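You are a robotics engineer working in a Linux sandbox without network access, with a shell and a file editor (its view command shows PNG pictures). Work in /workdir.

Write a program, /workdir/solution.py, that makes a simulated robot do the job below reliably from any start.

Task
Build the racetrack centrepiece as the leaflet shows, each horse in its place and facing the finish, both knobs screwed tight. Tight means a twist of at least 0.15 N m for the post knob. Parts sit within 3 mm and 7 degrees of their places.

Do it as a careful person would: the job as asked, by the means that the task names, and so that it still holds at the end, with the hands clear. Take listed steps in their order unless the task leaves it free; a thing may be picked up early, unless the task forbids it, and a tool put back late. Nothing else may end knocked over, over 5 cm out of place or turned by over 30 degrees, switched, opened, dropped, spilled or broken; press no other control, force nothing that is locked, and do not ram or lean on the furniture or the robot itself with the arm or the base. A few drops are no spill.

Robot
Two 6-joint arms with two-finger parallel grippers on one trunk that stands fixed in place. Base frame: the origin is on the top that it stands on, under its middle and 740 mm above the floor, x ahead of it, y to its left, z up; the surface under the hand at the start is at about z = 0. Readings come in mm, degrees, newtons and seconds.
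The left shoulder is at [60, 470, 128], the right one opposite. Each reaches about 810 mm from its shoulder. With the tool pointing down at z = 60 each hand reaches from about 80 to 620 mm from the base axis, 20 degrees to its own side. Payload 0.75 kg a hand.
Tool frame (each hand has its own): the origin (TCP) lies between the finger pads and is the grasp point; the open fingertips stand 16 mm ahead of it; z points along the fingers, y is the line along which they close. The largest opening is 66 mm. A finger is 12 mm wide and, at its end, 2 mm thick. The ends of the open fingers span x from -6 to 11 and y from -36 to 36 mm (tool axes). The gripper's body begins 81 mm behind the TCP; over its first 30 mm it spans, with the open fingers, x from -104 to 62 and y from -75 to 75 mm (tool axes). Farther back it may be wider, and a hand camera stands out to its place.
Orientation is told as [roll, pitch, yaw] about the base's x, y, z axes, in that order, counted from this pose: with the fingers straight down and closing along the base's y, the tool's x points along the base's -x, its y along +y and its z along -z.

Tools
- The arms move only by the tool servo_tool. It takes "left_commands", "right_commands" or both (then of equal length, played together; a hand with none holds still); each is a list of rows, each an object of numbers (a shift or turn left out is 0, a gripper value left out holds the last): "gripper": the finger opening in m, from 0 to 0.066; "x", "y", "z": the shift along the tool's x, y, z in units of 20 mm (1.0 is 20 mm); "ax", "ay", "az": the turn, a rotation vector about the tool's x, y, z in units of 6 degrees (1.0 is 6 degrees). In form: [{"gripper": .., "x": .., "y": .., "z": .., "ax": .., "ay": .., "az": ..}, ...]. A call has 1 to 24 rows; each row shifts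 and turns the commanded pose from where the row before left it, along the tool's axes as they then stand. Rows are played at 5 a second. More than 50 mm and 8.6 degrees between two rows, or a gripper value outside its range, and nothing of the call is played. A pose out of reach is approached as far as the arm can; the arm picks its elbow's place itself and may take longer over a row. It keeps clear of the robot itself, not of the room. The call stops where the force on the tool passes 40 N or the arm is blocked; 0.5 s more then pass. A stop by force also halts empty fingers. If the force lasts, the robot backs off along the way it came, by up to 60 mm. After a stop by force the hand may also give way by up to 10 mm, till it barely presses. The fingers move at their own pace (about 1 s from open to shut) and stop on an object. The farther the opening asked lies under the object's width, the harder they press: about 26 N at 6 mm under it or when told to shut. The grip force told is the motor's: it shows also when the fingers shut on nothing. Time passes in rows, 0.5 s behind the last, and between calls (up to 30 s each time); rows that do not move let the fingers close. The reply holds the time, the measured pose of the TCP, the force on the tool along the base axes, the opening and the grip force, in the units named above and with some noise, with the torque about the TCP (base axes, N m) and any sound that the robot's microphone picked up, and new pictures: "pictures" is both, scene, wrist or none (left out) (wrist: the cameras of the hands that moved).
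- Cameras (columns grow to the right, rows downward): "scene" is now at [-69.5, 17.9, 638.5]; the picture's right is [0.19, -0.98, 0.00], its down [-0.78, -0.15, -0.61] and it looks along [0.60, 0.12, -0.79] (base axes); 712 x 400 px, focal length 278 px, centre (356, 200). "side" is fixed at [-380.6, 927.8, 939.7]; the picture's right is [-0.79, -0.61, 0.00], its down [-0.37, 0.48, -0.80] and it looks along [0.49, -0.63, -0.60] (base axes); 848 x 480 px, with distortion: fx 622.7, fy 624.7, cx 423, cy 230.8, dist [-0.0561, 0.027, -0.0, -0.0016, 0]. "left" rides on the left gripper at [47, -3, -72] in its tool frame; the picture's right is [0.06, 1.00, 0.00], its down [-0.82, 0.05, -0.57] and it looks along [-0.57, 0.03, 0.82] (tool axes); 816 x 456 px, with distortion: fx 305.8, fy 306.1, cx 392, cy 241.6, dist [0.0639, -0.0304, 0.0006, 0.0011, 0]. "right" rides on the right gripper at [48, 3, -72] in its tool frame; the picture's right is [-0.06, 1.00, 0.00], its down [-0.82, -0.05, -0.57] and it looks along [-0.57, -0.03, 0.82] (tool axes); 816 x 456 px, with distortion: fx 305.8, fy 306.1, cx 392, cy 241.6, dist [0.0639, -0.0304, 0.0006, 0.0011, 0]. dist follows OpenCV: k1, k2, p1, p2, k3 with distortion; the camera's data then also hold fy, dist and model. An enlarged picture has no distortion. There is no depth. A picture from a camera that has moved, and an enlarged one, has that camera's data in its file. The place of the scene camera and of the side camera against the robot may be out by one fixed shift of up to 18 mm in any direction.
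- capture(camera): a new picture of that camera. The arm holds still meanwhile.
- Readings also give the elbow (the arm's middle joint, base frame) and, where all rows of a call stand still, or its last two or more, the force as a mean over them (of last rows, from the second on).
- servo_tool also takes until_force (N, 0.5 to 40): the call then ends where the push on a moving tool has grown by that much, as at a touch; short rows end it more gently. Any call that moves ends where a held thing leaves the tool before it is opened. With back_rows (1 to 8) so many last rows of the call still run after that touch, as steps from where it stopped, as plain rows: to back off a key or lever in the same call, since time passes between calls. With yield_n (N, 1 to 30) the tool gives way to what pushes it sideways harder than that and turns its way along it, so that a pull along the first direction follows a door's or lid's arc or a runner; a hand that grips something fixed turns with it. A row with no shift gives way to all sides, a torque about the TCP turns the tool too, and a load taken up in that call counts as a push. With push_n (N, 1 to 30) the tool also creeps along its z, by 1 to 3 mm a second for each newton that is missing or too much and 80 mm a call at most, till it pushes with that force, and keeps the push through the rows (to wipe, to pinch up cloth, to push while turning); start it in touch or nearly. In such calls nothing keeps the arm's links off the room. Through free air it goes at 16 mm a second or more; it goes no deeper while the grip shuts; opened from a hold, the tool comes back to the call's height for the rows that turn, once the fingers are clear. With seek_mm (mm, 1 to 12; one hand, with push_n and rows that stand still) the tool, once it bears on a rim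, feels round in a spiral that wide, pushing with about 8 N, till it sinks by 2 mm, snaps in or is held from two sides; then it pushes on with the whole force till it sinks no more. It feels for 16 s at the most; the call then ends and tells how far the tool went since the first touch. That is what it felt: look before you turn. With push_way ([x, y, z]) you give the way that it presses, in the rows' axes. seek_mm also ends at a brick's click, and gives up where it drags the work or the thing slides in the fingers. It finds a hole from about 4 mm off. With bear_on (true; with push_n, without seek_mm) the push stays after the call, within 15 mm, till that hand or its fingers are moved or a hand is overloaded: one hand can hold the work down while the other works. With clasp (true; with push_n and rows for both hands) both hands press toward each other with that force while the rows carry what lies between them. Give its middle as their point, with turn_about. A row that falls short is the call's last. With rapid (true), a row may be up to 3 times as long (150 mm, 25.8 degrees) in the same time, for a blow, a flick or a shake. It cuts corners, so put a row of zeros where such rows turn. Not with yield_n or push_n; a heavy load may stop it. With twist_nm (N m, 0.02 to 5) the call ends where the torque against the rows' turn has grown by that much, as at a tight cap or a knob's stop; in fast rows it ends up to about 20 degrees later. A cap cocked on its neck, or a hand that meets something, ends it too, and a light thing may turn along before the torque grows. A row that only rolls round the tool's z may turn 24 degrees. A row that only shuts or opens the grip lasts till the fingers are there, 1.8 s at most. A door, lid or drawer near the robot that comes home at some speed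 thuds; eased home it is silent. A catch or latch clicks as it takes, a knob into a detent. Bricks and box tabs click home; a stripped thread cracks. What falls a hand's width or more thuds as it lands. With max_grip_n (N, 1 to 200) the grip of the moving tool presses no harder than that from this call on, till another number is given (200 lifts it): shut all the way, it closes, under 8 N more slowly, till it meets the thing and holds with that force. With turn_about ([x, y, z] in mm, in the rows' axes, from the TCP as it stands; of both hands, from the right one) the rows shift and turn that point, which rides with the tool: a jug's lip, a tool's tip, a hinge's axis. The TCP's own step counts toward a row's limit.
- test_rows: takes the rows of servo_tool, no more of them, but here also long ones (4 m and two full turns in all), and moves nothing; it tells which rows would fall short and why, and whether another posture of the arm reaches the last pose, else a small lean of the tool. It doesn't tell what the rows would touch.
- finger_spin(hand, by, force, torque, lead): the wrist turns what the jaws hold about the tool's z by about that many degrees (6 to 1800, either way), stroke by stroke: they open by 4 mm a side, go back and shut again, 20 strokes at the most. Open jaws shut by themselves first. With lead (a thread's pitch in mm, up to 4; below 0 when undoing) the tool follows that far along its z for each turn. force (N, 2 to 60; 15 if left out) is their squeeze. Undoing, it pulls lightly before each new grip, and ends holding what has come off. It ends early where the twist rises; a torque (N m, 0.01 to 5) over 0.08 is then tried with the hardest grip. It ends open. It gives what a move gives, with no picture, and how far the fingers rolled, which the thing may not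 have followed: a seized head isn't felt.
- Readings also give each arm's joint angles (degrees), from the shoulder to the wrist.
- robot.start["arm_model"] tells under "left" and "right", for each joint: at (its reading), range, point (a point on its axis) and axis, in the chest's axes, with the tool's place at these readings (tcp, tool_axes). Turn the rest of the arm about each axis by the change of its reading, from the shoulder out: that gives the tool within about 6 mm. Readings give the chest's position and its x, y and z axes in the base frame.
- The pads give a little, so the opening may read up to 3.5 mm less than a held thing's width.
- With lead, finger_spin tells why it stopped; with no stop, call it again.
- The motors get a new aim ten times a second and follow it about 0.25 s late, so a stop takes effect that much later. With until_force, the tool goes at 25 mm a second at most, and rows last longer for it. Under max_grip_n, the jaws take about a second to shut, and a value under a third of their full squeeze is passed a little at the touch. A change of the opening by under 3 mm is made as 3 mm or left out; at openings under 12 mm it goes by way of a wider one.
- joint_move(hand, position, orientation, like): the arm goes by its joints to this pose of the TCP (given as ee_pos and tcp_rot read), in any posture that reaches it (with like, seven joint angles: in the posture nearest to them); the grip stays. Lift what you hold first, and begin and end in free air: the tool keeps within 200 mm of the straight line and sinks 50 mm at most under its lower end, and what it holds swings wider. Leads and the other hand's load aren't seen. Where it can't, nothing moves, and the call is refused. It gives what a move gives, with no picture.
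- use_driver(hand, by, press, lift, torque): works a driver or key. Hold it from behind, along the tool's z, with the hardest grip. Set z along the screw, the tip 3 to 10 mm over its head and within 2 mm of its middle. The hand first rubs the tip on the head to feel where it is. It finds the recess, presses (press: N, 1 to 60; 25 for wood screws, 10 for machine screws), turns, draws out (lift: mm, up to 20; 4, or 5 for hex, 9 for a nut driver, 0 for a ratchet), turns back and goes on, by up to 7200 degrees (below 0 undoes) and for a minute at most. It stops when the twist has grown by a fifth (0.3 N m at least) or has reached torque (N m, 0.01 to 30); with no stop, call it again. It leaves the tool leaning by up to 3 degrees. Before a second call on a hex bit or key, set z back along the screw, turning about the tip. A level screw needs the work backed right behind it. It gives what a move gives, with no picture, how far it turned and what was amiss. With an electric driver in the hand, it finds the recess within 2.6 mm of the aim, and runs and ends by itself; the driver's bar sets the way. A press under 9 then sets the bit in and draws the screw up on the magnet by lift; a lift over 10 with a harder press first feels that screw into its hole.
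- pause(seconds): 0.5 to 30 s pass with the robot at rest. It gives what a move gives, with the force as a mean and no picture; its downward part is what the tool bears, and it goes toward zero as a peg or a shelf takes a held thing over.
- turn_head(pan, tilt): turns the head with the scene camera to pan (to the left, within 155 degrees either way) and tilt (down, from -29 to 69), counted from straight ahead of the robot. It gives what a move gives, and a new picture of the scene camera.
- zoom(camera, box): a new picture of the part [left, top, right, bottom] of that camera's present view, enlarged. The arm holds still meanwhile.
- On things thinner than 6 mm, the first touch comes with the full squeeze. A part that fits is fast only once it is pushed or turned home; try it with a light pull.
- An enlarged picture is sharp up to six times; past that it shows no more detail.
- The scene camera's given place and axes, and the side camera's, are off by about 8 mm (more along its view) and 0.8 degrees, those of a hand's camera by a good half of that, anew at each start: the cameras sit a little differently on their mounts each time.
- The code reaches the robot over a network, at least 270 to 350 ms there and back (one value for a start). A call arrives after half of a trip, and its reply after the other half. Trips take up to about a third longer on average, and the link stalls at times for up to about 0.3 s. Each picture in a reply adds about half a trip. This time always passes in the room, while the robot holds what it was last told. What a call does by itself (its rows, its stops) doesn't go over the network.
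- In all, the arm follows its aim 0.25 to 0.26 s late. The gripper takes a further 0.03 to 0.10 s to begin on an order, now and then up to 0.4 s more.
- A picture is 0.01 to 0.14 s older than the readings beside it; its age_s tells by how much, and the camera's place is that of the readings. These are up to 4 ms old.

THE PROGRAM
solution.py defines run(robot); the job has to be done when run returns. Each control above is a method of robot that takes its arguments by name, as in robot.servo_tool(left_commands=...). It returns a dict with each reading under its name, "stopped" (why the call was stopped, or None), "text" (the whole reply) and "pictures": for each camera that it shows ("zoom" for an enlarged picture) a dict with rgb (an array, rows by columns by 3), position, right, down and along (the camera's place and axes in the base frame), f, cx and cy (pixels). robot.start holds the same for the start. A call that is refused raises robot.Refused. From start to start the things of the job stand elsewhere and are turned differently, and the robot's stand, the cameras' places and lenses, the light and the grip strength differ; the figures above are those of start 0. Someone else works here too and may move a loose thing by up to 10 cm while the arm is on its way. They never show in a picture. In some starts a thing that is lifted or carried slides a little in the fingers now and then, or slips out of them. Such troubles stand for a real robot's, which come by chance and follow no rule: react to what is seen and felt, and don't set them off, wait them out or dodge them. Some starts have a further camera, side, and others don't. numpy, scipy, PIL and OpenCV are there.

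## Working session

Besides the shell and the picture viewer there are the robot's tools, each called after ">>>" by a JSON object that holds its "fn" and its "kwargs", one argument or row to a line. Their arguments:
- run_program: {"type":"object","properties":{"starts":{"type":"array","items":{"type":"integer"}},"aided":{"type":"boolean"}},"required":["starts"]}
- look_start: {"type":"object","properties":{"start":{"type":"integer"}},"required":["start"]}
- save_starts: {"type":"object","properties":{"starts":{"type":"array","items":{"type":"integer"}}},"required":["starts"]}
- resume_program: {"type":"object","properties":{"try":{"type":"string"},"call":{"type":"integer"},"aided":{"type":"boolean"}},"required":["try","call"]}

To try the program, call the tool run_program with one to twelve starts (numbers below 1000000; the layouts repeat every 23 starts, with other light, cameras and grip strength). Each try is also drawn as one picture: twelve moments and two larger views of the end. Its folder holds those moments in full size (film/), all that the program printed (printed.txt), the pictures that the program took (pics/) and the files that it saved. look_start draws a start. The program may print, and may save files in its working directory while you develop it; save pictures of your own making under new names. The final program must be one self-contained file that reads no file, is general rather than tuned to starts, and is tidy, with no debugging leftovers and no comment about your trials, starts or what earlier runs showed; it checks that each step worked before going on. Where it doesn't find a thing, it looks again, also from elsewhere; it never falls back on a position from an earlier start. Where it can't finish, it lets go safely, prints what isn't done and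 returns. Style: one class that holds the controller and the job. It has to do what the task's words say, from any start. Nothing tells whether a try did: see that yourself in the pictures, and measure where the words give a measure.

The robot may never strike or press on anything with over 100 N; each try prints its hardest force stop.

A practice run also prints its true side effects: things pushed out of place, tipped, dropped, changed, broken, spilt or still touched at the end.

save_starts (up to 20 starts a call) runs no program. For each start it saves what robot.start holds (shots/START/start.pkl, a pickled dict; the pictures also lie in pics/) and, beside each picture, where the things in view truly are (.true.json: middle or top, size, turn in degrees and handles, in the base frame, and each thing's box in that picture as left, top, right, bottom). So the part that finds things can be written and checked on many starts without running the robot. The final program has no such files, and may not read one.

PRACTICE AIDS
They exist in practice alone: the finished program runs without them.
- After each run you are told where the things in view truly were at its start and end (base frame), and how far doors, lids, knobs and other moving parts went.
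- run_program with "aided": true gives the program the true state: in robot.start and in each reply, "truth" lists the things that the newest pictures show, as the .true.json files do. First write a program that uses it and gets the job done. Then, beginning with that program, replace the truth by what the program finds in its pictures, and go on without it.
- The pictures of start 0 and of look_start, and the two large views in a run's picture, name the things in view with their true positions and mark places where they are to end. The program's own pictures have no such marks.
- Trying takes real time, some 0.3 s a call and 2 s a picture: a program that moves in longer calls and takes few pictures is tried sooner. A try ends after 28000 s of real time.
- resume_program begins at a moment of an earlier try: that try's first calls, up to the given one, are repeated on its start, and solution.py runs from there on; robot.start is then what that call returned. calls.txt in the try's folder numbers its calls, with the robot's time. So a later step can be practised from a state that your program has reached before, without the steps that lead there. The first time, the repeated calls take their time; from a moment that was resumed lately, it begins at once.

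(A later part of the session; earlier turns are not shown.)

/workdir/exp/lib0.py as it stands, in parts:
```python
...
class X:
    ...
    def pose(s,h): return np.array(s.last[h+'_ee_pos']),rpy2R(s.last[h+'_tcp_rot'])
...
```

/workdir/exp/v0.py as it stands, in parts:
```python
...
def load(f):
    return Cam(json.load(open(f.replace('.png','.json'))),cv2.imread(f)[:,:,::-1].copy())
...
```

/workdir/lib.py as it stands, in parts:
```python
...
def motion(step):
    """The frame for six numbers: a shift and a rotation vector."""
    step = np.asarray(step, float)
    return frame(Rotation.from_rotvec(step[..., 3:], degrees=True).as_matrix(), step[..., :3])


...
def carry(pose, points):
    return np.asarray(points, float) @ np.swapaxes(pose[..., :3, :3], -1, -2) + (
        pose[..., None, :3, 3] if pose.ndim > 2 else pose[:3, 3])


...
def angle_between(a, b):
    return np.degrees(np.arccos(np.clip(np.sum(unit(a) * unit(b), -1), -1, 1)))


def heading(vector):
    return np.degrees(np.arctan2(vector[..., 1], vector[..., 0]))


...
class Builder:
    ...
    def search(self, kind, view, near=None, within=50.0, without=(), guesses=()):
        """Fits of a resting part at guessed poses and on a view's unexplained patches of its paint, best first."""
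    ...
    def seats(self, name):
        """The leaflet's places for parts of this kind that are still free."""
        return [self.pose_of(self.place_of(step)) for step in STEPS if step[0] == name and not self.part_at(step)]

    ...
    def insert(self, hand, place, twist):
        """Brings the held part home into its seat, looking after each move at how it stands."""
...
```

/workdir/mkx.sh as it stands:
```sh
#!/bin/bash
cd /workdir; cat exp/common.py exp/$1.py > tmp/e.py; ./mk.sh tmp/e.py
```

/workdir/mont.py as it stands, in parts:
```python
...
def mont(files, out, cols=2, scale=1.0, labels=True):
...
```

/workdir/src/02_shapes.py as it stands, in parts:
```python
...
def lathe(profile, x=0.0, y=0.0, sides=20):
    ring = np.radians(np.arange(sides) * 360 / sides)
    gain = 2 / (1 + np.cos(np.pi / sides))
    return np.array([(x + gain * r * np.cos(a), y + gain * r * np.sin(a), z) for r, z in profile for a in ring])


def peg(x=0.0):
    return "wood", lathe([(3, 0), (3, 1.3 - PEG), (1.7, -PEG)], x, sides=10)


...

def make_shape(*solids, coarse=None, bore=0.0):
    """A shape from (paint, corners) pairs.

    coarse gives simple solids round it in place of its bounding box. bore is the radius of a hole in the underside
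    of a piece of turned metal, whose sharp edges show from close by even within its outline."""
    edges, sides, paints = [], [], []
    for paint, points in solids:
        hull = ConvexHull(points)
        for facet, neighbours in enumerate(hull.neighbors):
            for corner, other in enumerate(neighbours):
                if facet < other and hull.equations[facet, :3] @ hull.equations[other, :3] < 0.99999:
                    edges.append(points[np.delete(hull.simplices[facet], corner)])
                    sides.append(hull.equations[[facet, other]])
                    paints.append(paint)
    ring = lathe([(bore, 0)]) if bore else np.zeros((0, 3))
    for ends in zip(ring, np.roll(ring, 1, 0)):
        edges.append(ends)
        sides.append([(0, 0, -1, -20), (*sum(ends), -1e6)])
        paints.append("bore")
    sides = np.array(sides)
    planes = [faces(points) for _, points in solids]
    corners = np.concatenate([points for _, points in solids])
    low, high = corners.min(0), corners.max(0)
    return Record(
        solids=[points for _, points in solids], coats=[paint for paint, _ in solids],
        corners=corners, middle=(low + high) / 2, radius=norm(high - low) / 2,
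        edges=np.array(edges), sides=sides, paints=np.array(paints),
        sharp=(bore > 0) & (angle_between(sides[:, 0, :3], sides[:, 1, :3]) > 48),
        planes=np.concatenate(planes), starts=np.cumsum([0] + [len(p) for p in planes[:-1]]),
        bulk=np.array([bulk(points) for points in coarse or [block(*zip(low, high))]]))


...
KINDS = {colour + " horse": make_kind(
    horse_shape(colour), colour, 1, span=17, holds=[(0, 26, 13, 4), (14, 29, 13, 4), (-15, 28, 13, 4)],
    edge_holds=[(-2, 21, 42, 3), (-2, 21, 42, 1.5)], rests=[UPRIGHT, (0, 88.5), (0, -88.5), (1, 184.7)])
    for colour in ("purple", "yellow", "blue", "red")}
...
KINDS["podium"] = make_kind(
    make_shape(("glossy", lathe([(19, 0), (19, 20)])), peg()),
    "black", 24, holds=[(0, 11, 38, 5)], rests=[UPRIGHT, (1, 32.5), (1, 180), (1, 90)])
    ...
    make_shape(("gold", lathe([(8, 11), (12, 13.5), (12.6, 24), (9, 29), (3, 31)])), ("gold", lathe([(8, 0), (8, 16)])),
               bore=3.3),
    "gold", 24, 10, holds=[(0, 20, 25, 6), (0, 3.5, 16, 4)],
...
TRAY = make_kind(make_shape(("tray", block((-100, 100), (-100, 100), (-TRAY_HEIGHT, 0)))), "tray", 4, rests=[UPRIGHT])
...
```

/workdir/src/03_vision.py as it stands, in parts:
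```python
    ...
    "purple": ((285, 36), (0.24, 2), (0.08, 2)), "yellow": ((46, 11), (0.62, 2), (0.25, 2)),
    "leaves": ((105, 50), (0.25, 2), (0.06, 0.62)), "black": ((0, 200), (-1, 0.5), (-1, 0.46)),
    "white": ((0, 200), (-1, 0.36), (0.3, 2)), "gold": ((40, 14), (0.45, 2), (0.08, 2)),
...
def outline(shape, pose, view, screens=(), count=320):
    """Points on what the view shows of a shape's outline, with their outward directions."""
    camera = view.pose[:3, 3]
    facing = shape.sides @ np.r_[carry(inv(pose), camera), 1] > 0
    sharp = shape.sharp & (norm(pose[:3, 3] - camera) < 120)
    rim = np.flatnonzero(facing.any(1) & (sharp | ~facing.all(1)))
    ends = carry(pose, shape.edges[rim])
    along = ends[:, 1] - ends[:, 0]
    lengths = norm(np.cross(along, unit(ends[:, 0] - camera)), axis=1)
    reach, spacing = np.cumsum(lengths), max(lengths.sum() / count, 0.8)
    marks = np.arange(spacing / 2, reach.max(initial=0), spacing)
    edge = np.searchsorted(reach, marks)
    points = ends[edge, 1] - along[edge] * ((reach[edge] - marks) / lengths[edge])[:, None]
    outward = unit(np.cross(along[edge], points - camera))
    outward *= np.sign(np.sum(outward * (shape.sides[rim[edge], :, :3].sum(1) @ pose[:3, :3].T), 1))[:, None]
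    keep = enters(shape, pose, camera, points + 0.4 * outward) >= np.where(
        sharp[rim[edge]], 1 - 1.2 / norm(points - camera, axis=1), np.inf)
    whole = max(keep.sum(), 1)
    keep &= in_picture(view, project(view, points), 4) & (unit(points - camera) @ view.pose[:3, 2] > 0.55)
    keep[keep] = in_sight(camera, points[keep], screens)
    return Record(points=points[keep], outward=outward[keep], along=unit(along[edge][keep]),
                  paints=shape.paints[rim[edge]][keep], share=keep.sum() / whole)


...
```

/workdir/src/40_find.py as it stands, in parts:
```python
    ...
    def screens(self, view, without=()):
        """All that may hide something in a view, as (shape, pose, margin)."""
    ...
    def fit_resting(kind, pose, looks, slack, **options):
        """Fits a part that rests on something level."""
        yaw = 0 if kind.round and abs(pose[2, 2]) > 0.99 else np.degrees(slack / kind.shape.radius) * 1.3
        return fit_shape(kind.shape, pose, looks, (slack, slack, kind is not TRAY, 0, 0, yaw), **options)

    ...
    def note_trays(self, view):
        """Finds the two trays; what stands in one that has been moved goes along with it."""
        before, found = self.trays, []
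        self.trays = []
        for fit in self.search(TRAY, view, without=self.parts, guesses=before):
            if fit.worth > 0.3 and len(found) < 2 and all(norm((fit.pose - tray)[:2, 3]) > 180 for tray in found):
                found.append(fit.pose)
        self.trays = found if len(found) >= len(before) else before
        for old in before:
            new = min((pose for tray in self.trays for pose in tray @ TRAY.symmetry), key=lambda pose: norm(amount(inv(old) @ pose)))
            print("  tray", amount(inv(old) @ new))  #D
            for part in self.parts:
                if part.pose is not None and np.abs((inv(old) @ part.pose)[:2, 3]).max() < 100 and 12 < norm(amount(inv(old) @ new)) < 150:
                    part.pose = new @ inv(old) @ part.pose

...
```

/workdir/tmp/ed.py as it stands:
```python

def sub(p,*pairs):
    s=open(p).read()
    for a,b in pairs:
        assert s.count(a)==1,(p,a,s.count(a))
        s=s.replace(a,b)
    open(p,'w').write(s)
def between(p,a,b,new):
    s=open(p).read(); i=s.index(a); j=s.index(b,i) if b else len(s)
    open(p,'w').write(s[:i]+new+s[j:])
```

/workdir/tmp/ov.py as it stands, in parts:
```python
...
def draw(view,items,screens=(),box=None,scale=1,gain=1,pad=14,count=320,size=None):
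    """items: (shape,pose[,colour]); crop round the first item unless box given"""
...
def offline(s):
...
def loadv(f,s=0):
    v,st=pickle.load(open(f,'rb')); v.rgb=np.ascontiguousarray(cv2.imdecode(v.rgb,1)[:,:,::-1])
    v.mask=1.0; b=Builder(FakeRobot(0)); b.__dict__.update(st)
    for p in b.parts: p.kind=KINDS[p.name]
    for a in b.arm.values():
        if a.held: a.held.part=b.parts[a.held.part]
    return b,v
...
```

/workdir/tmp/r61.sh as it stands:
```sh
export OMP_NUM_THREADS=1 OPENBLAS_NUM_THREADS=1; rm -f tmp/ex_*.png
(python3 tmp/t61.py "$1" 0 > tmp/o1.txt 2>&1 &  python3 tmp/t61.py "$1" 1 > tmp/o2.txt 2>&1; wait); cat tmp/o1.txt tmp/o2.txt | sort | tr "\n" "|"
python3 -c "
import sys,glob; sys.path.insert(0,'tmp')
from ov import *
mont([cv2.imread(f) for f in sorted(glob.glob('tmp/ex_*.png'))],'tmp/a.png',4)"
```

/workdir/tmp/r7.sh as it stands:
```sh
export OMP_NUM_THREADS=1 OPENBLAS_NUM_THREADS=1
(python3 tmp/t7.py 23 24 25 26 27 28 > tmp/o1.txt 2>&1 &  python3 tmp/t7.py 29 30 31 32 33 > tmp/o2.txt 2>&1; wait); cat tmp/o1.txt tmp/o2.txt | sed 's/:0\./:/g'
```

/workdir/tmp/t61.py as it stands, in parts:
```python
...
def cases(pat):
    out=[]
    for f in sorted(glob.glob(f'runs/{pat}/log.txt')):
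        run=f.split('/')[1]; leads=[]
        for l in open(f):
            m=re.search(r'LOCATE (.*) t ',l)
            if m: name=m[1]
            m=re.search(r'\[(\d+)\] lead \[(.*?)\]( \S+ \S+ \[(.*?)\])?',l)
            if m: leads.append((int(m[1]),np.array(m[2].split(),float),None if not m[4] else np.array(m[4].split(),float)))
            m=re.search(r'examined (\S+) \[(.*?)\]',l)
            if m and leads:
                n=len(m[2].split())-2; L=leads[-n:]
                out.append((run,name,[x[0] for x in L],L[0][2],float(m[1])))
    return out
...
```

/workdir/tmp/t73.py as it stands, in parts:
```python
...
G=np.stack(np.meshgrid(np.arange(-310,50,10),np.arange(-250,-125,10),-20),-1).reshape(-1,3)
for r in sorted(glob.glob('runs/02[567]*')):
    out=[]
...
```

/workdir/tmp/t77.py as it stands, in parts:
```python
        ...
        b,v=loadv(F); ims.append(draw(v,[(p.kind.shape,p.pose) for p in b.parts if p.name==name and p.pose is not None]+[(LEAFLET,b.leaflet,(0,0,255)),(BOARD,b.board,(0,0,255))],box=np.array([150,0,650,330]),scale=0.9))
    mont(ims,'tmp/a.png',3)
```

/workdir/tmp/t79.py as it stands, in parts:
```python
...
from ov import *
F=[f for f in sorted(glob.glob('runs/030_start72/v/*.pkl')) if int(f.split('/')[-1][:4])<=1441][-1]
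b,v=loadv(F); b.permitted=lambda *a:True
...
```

```bash
cd /workdir
bash tmp/r7.sh | sed -E 's/(purp|yell|blue|red |fenc|post|bann):[0-9]+ //g' | cut -c1-170; bash tmp/r61.sh tmp/cases27.pkl | tr '|' '\n' | grep -E 'bush|podi|troph' | tr '\n' '|'
```

```text
23 25s bush:82 bush:74 podi:87 trop:83 knob:79[147,150] knob:75 | false 0.56 fenc(-6,640) 0.47 fenc(-44,101) 0.45 fenc(555,-57)
24 23s bush:72 bush:68[17,118] podi:90 trop:83 knob:74[327,26] knob:49[6,21] | false 0.55 fenc(-29,330) 0.46 fenc(-20,636) 0.38 post(-9,602)
25 26s fenc:NONE fenc:NONE fenc:NONE fenc:NONE bush:79 bush:72 podi:93 trop:77 post:49[14,0] post:NONE knob:84 knob:66[381,27] | false 0.44 post(510,-122) 0.42 knob(378,2
26 26s bush:72 bush:72 podi:91 trop:83 knob:89 knob:67[165,71] | false 0.63 fenc(613,-26) 0.50 fenc(-12,703) 0.46 fenc(573,228)
27 24s bush:78 bush:75 podi:93 trop:87 knob:87 knob:79[324,62] | false 0.53 fenc(-82,326) 0.50 fenc(474,-89) 0.45 red (474,-267)
28 27s bush:78 bush:74 podi:NONE trop:79 knob:83 knob:82[194,99] | false 0.49 fenc(-33,-328) 0.43 fenc(736,-206) 0.41 fenc(513,-56)
29 22s fenc:75[14,0] bush:78 bush:76 podi:76 trop:80 knob:80[76,160] knob:73 | false 0.44 post(157,295) 0.40 fenc(464,-133) 0.36 post(199,356)
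30 23s bush:77 bush:67 podi:85[12,180] trop:55 knob:78 knob:67[214,162] | false 0.45 fenc(665,-244) 0.43 fenc(474,-322) 0.40 podi(5,625)
31 20s bush:77 bush:77 podi:84[11,180] trop:83 knob:74 knob:71[279,36] | false 0.53 podi(-103,645) 0.45 post(366,424) 0.43 fenc(400,-39)
32 23s fenc:65[9,0] bush:76 bush:75 podi:80 trop:84 knob:84 knob:81[184,93] | false 0.50 fenc(-70,328) 0.42 red (480,-304) 0.39 fenc(290,-181)
33 23s fenc:66[24,0] bush:75 bush:51[36,82] podi:95 trop:89 knob:78 knob:76[420,7] | false 0.46 fenc(-68,-326) 0.42 fenc(725,-250) 0.41 fenc(512,-142)
04 48 bush 496 0.51>0.62 c0.98 t82|05 48 bush 546 0.68>0.74 c0.97 t82|06 48 podiu 663 0.90>0.91 c0.87 t180|12 50 bush 1052 0.69>0.74 c0.95 t82|13 50 podiu 1177 0.83>0.82 c0.95 t90|18 53 bush 1522 0.65>0.72 c0.96 t82|19 53 bush 1559 0.66>0.69 c0.99 t82|20 53 troph 1717 0.81>0.79 c0.89 t87|26 54 bush 750 0.63>0.68 c0.98 t82|27 54 podiu 964 0.89>0.89 c1.00 t0|33 55 troph 2441 0.84>0.81 c0.88 t87|
```

```bash
cd /workdir && cat > tmp/e1.py <<'EOF'
from ed import *
between('src/02_shapes.py','def make_shape','    edges, sides','''def make_shape(*solids, coarse=None, hollow=None):
    """A shape from (paint, corners) pairs.

    coarse gives simple solids round it in place of its bounding box. hollow is (radius, z, distance) for a round hole
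    in its underside (z = 0) or top: from within that distance the hole and all sharp edges show, not just the outline."""
''')
sub('src/02_shapes.py',('''    ring = lathe([(bore, 0)]) if bore else np.zeros((0, 3))
''','''    radius, level, distance = hollow or (0, 0, 0)
    ring = lathe([(radius, level)]) if hollow else np.zeros((0, 3))
'''),('''        sides.append([(0, 0, -1, -20), (*sum(ends), -1e6)])
''','''        sides.append([(0, 0, 1 if level else -1, -20 - level), (*sum(ends)[:2], 0, -1e6)])
'''),("sharp=(bore > 0) & (angle_between(sides[:, 0, :3], sides[:, 1, :3]) > 48),","sharp=angle_between(sides[:, 0, :3], sides[:, 1, :3]) > 48, sharp_within=distance,"),
("bore=3.3)","hollow=(3.3, 0, 120))"),("lathe([(19, 0), (19, 20)])), peg())","lathe([(19, 0), (19, 20)])), peg(), hollow=(12, 20, 1000))"))
sub('src/03_vision.py',("camera) < 120)","camera) < shape.sharp_within)"))
EOF
python3 tmp/e1.py; ./mkx.sh e9; cat > tmp/t80.py <<'EOF'
import sys,glob,re; sys.path.insert(0,'tmp')
from ov import *
k=KINDS['podium']; R=k.rests; ims=[]
def both(b,v,p):
    out=[]
    for r in (0,2):
        k.rests=[R[r]]; f=b.search(k,v,carry(p.pose,k.centre),30,without=[p]); out.append(f[0].score if f else 0)
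    k.rests=R; f=b.search(k,v,carry(p.pose,k.centre),30,without=[p])
    if f: ims.append(draw(v,[(k.shape,f[0].pose)],size=(120,120)))
    return '%.2f/%.2f>%s'%(*out,f and round(angle_between(f[0].pose[:3,2],(0,0,1))))
for r in sorted(glob.glob('runs/02[567]*')+glob.glob('runs/030*')):
    m=re.search(r'\[(\d+)\] PICK podium',open(r+'/log.txt').read())
    if not m: continue
    n=int(m[1]); F=sorted(glob.glob(r+'/v/*.pkl')); num=lambda f:int(f.split('/')[-1][:4])
    f=[f for f in F if num(f)>n][0]; b,v=loadv(f); p=[p for p in b.parts if p.name=='podium'][0]; o=[both(b,v,p)]
    P=[f for f in F if num(f)<n and 'pano' in f and num(f)>45]
    if P:
        b2,v2=loadv(P[0]); p2=[p for p in b2.parts if p.name=='podium'][0]; p2.pose=p.pose; o.append(both(b2,v2,p2))
    print(r[5:].replace('_start',' '),*o,end=' | ')
mont(ims,'tmp/a.png',12)
b,v=offline(25); print([(round(f.worth,2),f.pose[:2,3].round()) for f in b.search(TRAY,v,without=b.parts)])
EOF
python3 tmp/t80.py
```

```text
025 23 0.77/0.39>0 0.74/0.74>0 | 025 25 0.68/0.33>32 | 025 27 0.00/0.28>32 | 025 30 0.82/0.35>0 0.75/0.79>0 | 025 31 0.79/0.35>0 | 025 32 0.72/0.37>0 0.71/0.72>0 | 026 23 0.77/0.39>0 | 026 34 0.76/0.46>0 0.77/0.75>0 | 026 47 0.82/0.44>0 | 026 49 0.00/0.00>[] | 026 51 0.75/0.79>0 0.74/0.80>0 | 026 52 0.81/0.36>0 | 026 56 0.00/0.00>[] 0.78/0.80>0 | 027 48 0.70/0.36>32 0.81/0.79>0 | 027 50 0.69/0.36>32 0.68/0.65>0 | 027 53 0.82/0.35>0 0.76/0.72>0 | 027 54 0.84/0.38>0 0.75/0.73>0 | 027 55 0.75/0.37>0 0.76/0.72>0 | 027 57 0.00/0.00>[] 0.66/0.64>0 | 030 53 0.82/0.36>0 0.76/0.72>180 | 030 54 0.84/0.41>0 0.75/0.72>0 | 030 55 0.77/0.36>0 0.75/0.73>0 | 030 57 0.75/0.46>0 0.67/0.67>180 | 030 69 0.42/0.43>0 0.79/0.79>0 | 030 72 0.00/0.00>[] 0.77/0.69>0 | [(np.float64(0.74), array([ 361., -328.])), (np.float64(0.3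), array([324., 283.])), (np.float64(-0.15), array([ 348., -740.]))]
```

```bash
cd /workdir && cat > tmp/e1.py <<'EOF'
from ed import *
between('src/02_shapes.py','def make_shape','    edges, sides','''def make_shape(*solids, coarse=None, bore=0.0):
    """A shape from (paint, corners) pairs.

    coarse gives simple solids round it in place of its bounding box. bore is the radius of a hole in the underside
    of a piece of turned metal, whose sharp edges show from close by even within its outline."""
''')
sub('src/02_shapes.py',('''    radius, level, distance = hollow or (0, 0, 0)
    ring = lathe([(radius, level)]) if hollow else np.zeros((0, 3))
''','''    ring = lathe([(bore, 0)]) if bore else np.zeros((0, 3))
'''),('''        sides.append([(0, 0, 1 if level else -1, -20 - level), (*sum(ends)[:2], 0, -1e6)])
''','''        sides.append([(0, 0, -1, -20), (*sum(ends), -1e6)])
'''),("sharp=angle_between(sides[:, 0, :3], sides[:, 1, :3]) > 48, sharp_within=distance,","sharp=(bore > 0) & (angle_between(sides[:, 0, :3], sides[:, 1, :3]) > 48),"),
("hollow=(3.3, 0, 120))","bore=3.3)"),("lathe([(19, 0), (19, 20)])), peg(), hollow=(12, 20, 1000))","lathe([(19, 0), (19, 20)])), peg())"))
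sub('src/03_vision.py',("camera) < shape.sharp_within)","camera) < 120)"),("(-1, 0.46)),","(-1, 0.41)),"))
sub('src/40_find.py',('''        for fit in self.search(TRAY, view, without=self.parts, guesses=before):
            if fit.worth > 0.3''','''        rough = [fit.pose for fit in self.search(TRAY, view, without=self.parts)[:3]]
        guesses = [pose @ motion((x, y, 0, 0, 0, yaw)) for pose in rough for x, y, yaw in product((-9, 0, 9), (-9, 0, 9), (-4, 0, 4))]
        for fit in self.search(TRAY, view, without=self.parts, guesses=before or guesses):
            if fit.score > 0.4'''))
EOF
python3 tmp/e1.py; ./mkx.sh e9; cat > tmp/t71.py <<'EOF'
import sys,glob,time; sys.path.insert(0,'tmp')
from ov import *
def T(tag,b,v):
    b.trays=[]; t=time.time(); b.note_trays(v); L=[(v,[s for s in b.screens(v,b.parts) if s[0] is not TRAY.shape])]
    print(tag,'%.0fs'%(time.time()-t),*['%.2f(%.0f,%.0f,%.0f)'%(b.fit_resting(TRAY,p,L,1).score,*(inv(b.bench)@p)[:2,3],(heading((inv(b.bench)@p)[:,0])+45)%90-45) for p in sorted(b.trays,key=lambda p:p[1,3])])
if sys.argv[1]=='0':
    for s in range(23,34): T('L%02d'%(s%23),*offline(s))
for r in sorted(glob.glob('runs/02[56]*') if sys.argv[1]=='0' else glob.glob('runs/02[79]*')+glob.glob('runs/030*')):
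    F=sorted(glob.glob(r+'/v/*pano.pkl'))
    if F:
        b,v=loadv(F[0]); st=pickle.load(open(r+'/state_survey.pkl','rb')); b.bench,b.leaflet=st['bench'],st['leaflet']; T('L%02d'%(int(r.split('start')[1])%23),b,v)
EOF
export OMP_NUM_THREADS=1 OPENBLAS_NUM_THREADS=1; (python3 tmp/t71.py 0 > tmp/o1.txt 2>&1 & python3 tmp/t71.py 1 > tmp/o2.txt 2>&1; wait); sort tmp/o1.txt tmp/o2.txt
```

```text
L00 6s 0.64(202,36,-3) 0.66(-453,-86,-0)
L00 6s 0.65(202,35,-3) 0.61(-452,-88,-0)
L00 6s 0.65(202,35,-3) 0.65(-453,-86,-0)
L00 6s 0.68(202,35,-3) 0.65(-452,-88,-0)
L01 6s 0.76(198,63,0) 0.67(-434,-56,2)
L02 6s 0.72(181,16,-10) 0.63(-439,13,-6)
L02 6s 0.73(181,16,-10) 0.64(-439,13,-6)
L02 8s 0.74(181,16,-10) 0.61(-438,13,-6)
L02 9s 0.73(182,15,-10) 0.65(-439,13,-5)
L03 8s 0.71(179,14,8) 0.60(-464,-47,7)
L03 8s 0.72(179,14,8) 0.65(-464,-47,7)
L03 9s 0.72(179,14,8) 0.64(-464,-48,7)
L04 6s 0.70(200,-5,0) 0.58(-456,-13,-1)
L04 6s 0.71(200,-5,0) 0.62(-457,-12,-1)
L04 6s 0.73(200,-5,0) 0.62(-457,-13,-1)
L04 6s 0.74(200,-5,0) 0.62(-457,-10,-1)
L04 6s 0.75(200,-5,0) 0.63(-456,-13,-1)
L04 9s 0.62(-457,-13,-1) 0.46(-612,269,0)
L05 8s 0.74(206,-77,-3) 0.67(-475,-39,-20)
L05 9s 0.70(206,-78,-3) 0.62(-475,-42,-20)
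L05 9s 0.70(207,-78,-3) 0.64(-476,-42,-20)
L06 6s 0.70(200,-5,0) 0.65(-465,-68,-33)
L06 6s 0.73(200,-5,0) 0.70(-466,-69,-33)
L07 6s 0.69(180,43,3) 0.66(-451,4,1)
L07 6s 0.72(179,44,3) 0.66(-451,4,1)
L07 6s 0.73(179,44,3) 0.66(-451,4,2)
L07 7s 0.71(179,46,3) 0.65(-451,4,1)
L08 6s 0.69(196,-13,2) 0.71(-452,36,-7)
L08 8s 0.61(195,-10,2) 0.66(-452,34,-7)
L08 8s 0.67(196,-10,2) 0.68(-453,34,-7)
L08 8s 0.67(196,-10,2) 0.69(-452,34,-7)
L09 5s 0.71(179,10,2) 0.82(-496,-47,-22)
L09 6s 0.71(179,9,3) 0.84(-496,-47,-23)
L09 6s 0.74(179,9,2) 0.82(-497,-47,-22)
L09 8s 0.74(179,9,2) 0.83(-496,-47,-22)
L10 6s 0.73(201,-5,0) 0.61(-460,-4,-0)
L10 6s 0.75(200,-5,0) 0.64(-460,-5,0)
L11 6s 0.61(200,-4,-0) 0.63(-454,57,-5)
L11 6s 0.68(199,-4,0) 0.65(-454,58,-5)
L11 7s 0.70(200,-5,0) 0.63(-454,57,-5)
L11 7s 0.71(200,-5,0) 0.66(-454,57,-5)
```

```bash
cd /workdir && wc -l src/* && cat mk.sh mkx.sh
```

```text
    68 src/00_head.py
   137 src/01_geom.py
   263 src/02_shapes.py
   268 src/03_vision.py
   258 src/10_core.py
   196 src/20_calib.py
   144 src/30_plan.py
   250 src/40_find.py
   164 src/50_hold.py
   354 src/60_move.py
    91 src/65_screw.py
   138 src/70_job.py
     4 src/99_run.py
  2335 total
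#!/bin/bash
cd /workdir
cat $(ls src/*.py | grep -v 99_) > lib.py
if [ -z "$1" ]; then cat src/*.py | grep -v '#D$' > solution.py; else cat lib.py dev.py $1 > solution.py; fi
python3 -m py_compile solution.py
#!/bin/bash
cd /workdir; cat exp/common.py exp/$1.py > tmp/e.py; ./mk.sh tmp/e.py
```

```bash
cd /workdir && cat src/00_head.py src/70_job.py src/99_run.py && cat exp/e9.py
```

```text
"""Builds the racetrack centrepiece with two soft arms."""
from functools import cache
from itertools import product
from types import SimpleNamespace as Record

import cv2
import numpy as np
from numpy.linalg import inv, norm
from scipy.optimize import least_squares
from scipy.spatial import ConvexHull
from scipy.spatial.transform import Rotation

HANDS = ("left", "right")
CAMERAS = ("scene", *HANDS)
OTHER = {"left": "right", "right": "left"}
TOOL_DOWN = np.diag([-1.0, 1.0, -1.0])
TOOL_ON_WRIST = np.array([[0.0, 0.0, 1.0], [0.0, 1.0, 0.0], [-1.0, 0.0, 0.0]])
JOINTS = [0, 1, 3, 4, 5, 6]
STIFFNESS = np.array([3.0, 3.0, 6.3, 1.3, 2.4, 1.0])  # N m a degree
WIDEST = 66.0
FINGERTIPS = 16.0
APPROACH = 55.0
HOVER = 12.0
STATION_COST = 4.0
HANDOVER_COST = 4.5
ASKEW_COST = 9.0
MOST_MOVES, MOST_MISHAPS = 160, 30
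HANDOVER_SLACK = 10.0
# A knob's thread: how high over its seat it begins, and its pitch.
THREAD = 7.6
PITCH = 1.25
KNOB_OPENING = 37.0
# Twists that the wrist reads, its own friction included: a knob meets its seat, is tight, is well tight.
SEATING, TIGHT, WELL_TIGHT = 0.1, 0.2, 0.255
# Clearances: fingers to floors and to things, palm and links to floors and to things, the arm to itself.
LEAST_ROOM = np.array([1.5, 1.5, 8.0, 8.0, 3.0])
GOOD_ROOM = np.array([4.5, 7.0, 25.0, 25.0, 14.0])

# Ways in which a part may have shifted between the fingers: along the tool's x and z, and about its y.
SLIPS = np.array([(x, 0, z, 0, swing, 0) for swing in (0, -12, 12) for x, z in ((0, 0), (-7, 0), (7, 0), (0, -7), (0, 7))])

# Board frame: origin on the top face midway between the two post sockets,
# x along the track towards the finish, y towards the infield.
BOARD_HEIGHT = 20.0
TRAY_HEIGHT = 18.0
PEG = 11.0
BOARD_X = (-310.0, 50.0)
BOARD_Y = (-108.0, 150.0)
TRACK_Y = 72.0
WORK_X = (-730.0, 570.0)
WORK_Y = (-410.0, 385.0)
HOLES = np.array([
    (-230, 126), (-150, 126), (-70, 126), (-283, 85), (-193, 85), (-148, 85), (-58, 85),
    (-177, 53), (-143, 53), (-272, 18), (-238, 18), (-82, -17), (-48, -17), (-202, -52),
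    (-168, -52), (-283, -85), (-193, -85), (-148, -85), (-58, -85), (0, 85), (0, -85)], float)
HOLES = np.c_[HOLES, np.zeros(len(HOLES))]
TABLE_COLOUR = np.array([1.055, 1.0, 0.89])
# Where the thick upright strokes of the word FINISH stand along the banner.
STEMS = np.array([-40.5, -24.3, 5.5, 29.7, 40.5])


class Trouble(Exception):
    """A step did not work out; lost names a part whose pose can no longer be trusted."""

    def __init__(self, message, lost=None):
        super().__init__(message)
        self.lost = lost


    # ------------------------------------------------------------ the job

    def holder(self):
        return next((hand for hand in HANDS if self.arm[hand].held), None)

    def part_at(self, step):
        return next((part for part in self.parts if part.step == step), None)

    def unfinished(self):
        return [step for step in STEPS if not self.part_at(step) or step[0] == "knob" and not self.part_at(step).tight]

    @staticmethod
    def forget(part):
        vars(part).update(last=part.last if part.pose is None else part.pose, pose=None, plugged=False, step=None, tight=False)

    def sits(self, part, step, slack=2.0):
        """Whether a part's known pose is a step's place."""
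        place = self.place_of(step)
        off = min(amount(inv(self.pose_of(place) @ part.kind.symmetry) @ part.pose), key=norm)
        return (part.name == step[0] and norm(off[:2]) < 2 + slack and -5 < off[2] < slack + THREAD * place.screwed
                and norm(off[3:5]) < 4 + slack and abs(off[5]) < 6 + slack)

    def fetch(self, step):
        """Takes up the handiest loose part for a step; one that was lost is looked for first."""
        loose = [part for part in self.parts if part.name == step[0] and part.step is None]
        lost = [part for part in loose if part.pose is None]
        if len(lost) == len(loose) or any(part.last is not None for part in lost):
            part = max(lost, key=lambda part: part.last is not None)
            try:
                self.locate(part)
            finally:
                part.last = None
            return
        loose = [part for part in loose if part.pose is not None]
        for part in loose:
            if self.sits(part, step):
                print("  SITS already")  #D
                vars(part).update(step=step, plugged=True, pose=self.pose_of(self.place_of(step)) if step[0] != "knob" else part.pose)
                return
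        plans = [self.plan_pick(part, self.place_of(step)) for part in loose]
        if not any(plans):
            raise Trouble(f"no {step[0]} can be taken", lost=loose[0])
        plan = min(filter(None, plans), key=lambda plan: plan.cost - 100 * self.on_board(plan.part))
        print(f"[{self.ncall}] PICK {step[0]} {plan.hand} slant {angle_between(plan.tool[:3, 2], (0, 0, -1)):.0f} width {plan.width} skew {amount(plan.skew)[3]:.0f} cost {plan.cost:.1f} at", plan.part.pose[:3, 3], "t", self.reading["t"])  #D
        self.park(OTHER[plan.hand])
        self.pick(plan)

    def on_board(self, part):
        return depth_in(BOARD, carry(inv(self.board) @ part.pose, part.kind.shape.corners)).min() < 10

    def advance(self, step):
        """Makes the next move towards a step."""
        goal, hand = self.place_of(step), self.holder()
        if hand is None:
            if self.part_at(step):
                self.tighten(self.part_at(step), goal)
                self.tamp(next(part for part in self.parts if part.name == "banner"))
            else:
                self.fetch(step)
            return
        part = self.arm[hand].held.part
        self.park(OTHER[hand])
        move = self.plan_carry(hand, goal) if part.name == step[0] and not self.part_at(step) else None
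        if move is None:
            self.lay_down(hand)
            return
        print(f"[{self.ncall}] MOVE {hand} cost {move.cost:.1f}", "handover" if move.place is None else "goal" if move.place is goal else move.place.pose[:3, 3], "t", self.reading["t"])  #D
        if move.place is None:
            self.hand_over(hand, move)
        else:
            self.put(hand, move.place, move.twist)
            part.step = step if move.place is goal else None

    def inspect(self):
        """Looks from three sides whether all that was built still stands; what does not is forgotten."""
        for hand in HANDS:
            self.park(hand)
        self.follow_board()
        built = [part for part in self.parts if part.step]
        if built:
            corners = np.concatenate([carry(part.pose, part.kind.shape.corners) for part in built])
            views = [self.zoom(camera, corners) for camera in CAMERAS]
            for part in built:
                fits = [fit_shape(part.kind.shape, part.pose, [(view, self.screens(view, [part]))], (2, 2, 2, 0, 0, 0))
                        for view in views]
                print("  stands", part.name, *["%.2f/%.2f" % (fit.score, fit.share) for fit in fits])  #D
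                if sum(fit.score * fit.share for fit in fits) <= 0.45 * sum(fit.share for fit in fits):
                    self.forget(part)

    def build(self):
        """Works through the leaflet's steps, always on the first that is not done, and looks the work over after any mishap."""
        doubtful, mishaps = False, 0
        for _ in range(MOST_MOVES):
            try:
                if doubtful or not self.unfinished():
                    doubtful = False
                    self.inspect()
                if not self.unfinished() or mishaps > MOST_MISHAPS:
                    return
                self.advance(self.unfinished()[0])
                self.progress()  #D
            except Trouble as trouble:
                print(f"[{self.ncall}] TROUBLE", trouble)  #D
                doubtful, mishaps = True, mishaps + 1
                if trouble.lost:
                    self.forget(trouble.lost)

    def prepare(self):
        for hand in HANDS:
            self.wake(hand)
        self.find_board()
        for hand in HANDS:
            self.calibrate(hand)
        for camera in CAMERAS:
            self.balance(camera)
        self.survey()

    def withdraw(self):
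        """Leaves both hands empty and clear of the work."""
        for hand in 2 * sorted(HANDS, key=lambda hand: self.arm[hand].held is None):
            try:
                if self.arm[hand].held:
                    self.lay_down(hand)
                self.park(hand)
            except Trouble as trouble:
                print("While clearing the hands:", trouble)

    def work(self):
        try:
            self.prepare()
        except Trouble as trouble:
            print("Could not begin:", trouble)
        else:
            self.build()
            self.withdraw()
        for name, place, _ in self.unfinished():
            print(f"Not done: the {name} at {place[:2]} on the board")


def run(robot):
    Builder(robot).work()
START=int(os.getcwd().split('start')[-1])
def main(b):
    if 'RESUME' not in globals():
        b.prepare()
        print('board',amount(b.board),len(b.sightings))
        b.checkpoint('survey'); print([p.name for p in b.parts if p.pose is None])
    b.build(); b.withdraw()
    print('left',[s[0] for s in b.unfinished()],'t',b.reading['t'],file=OUT)
```

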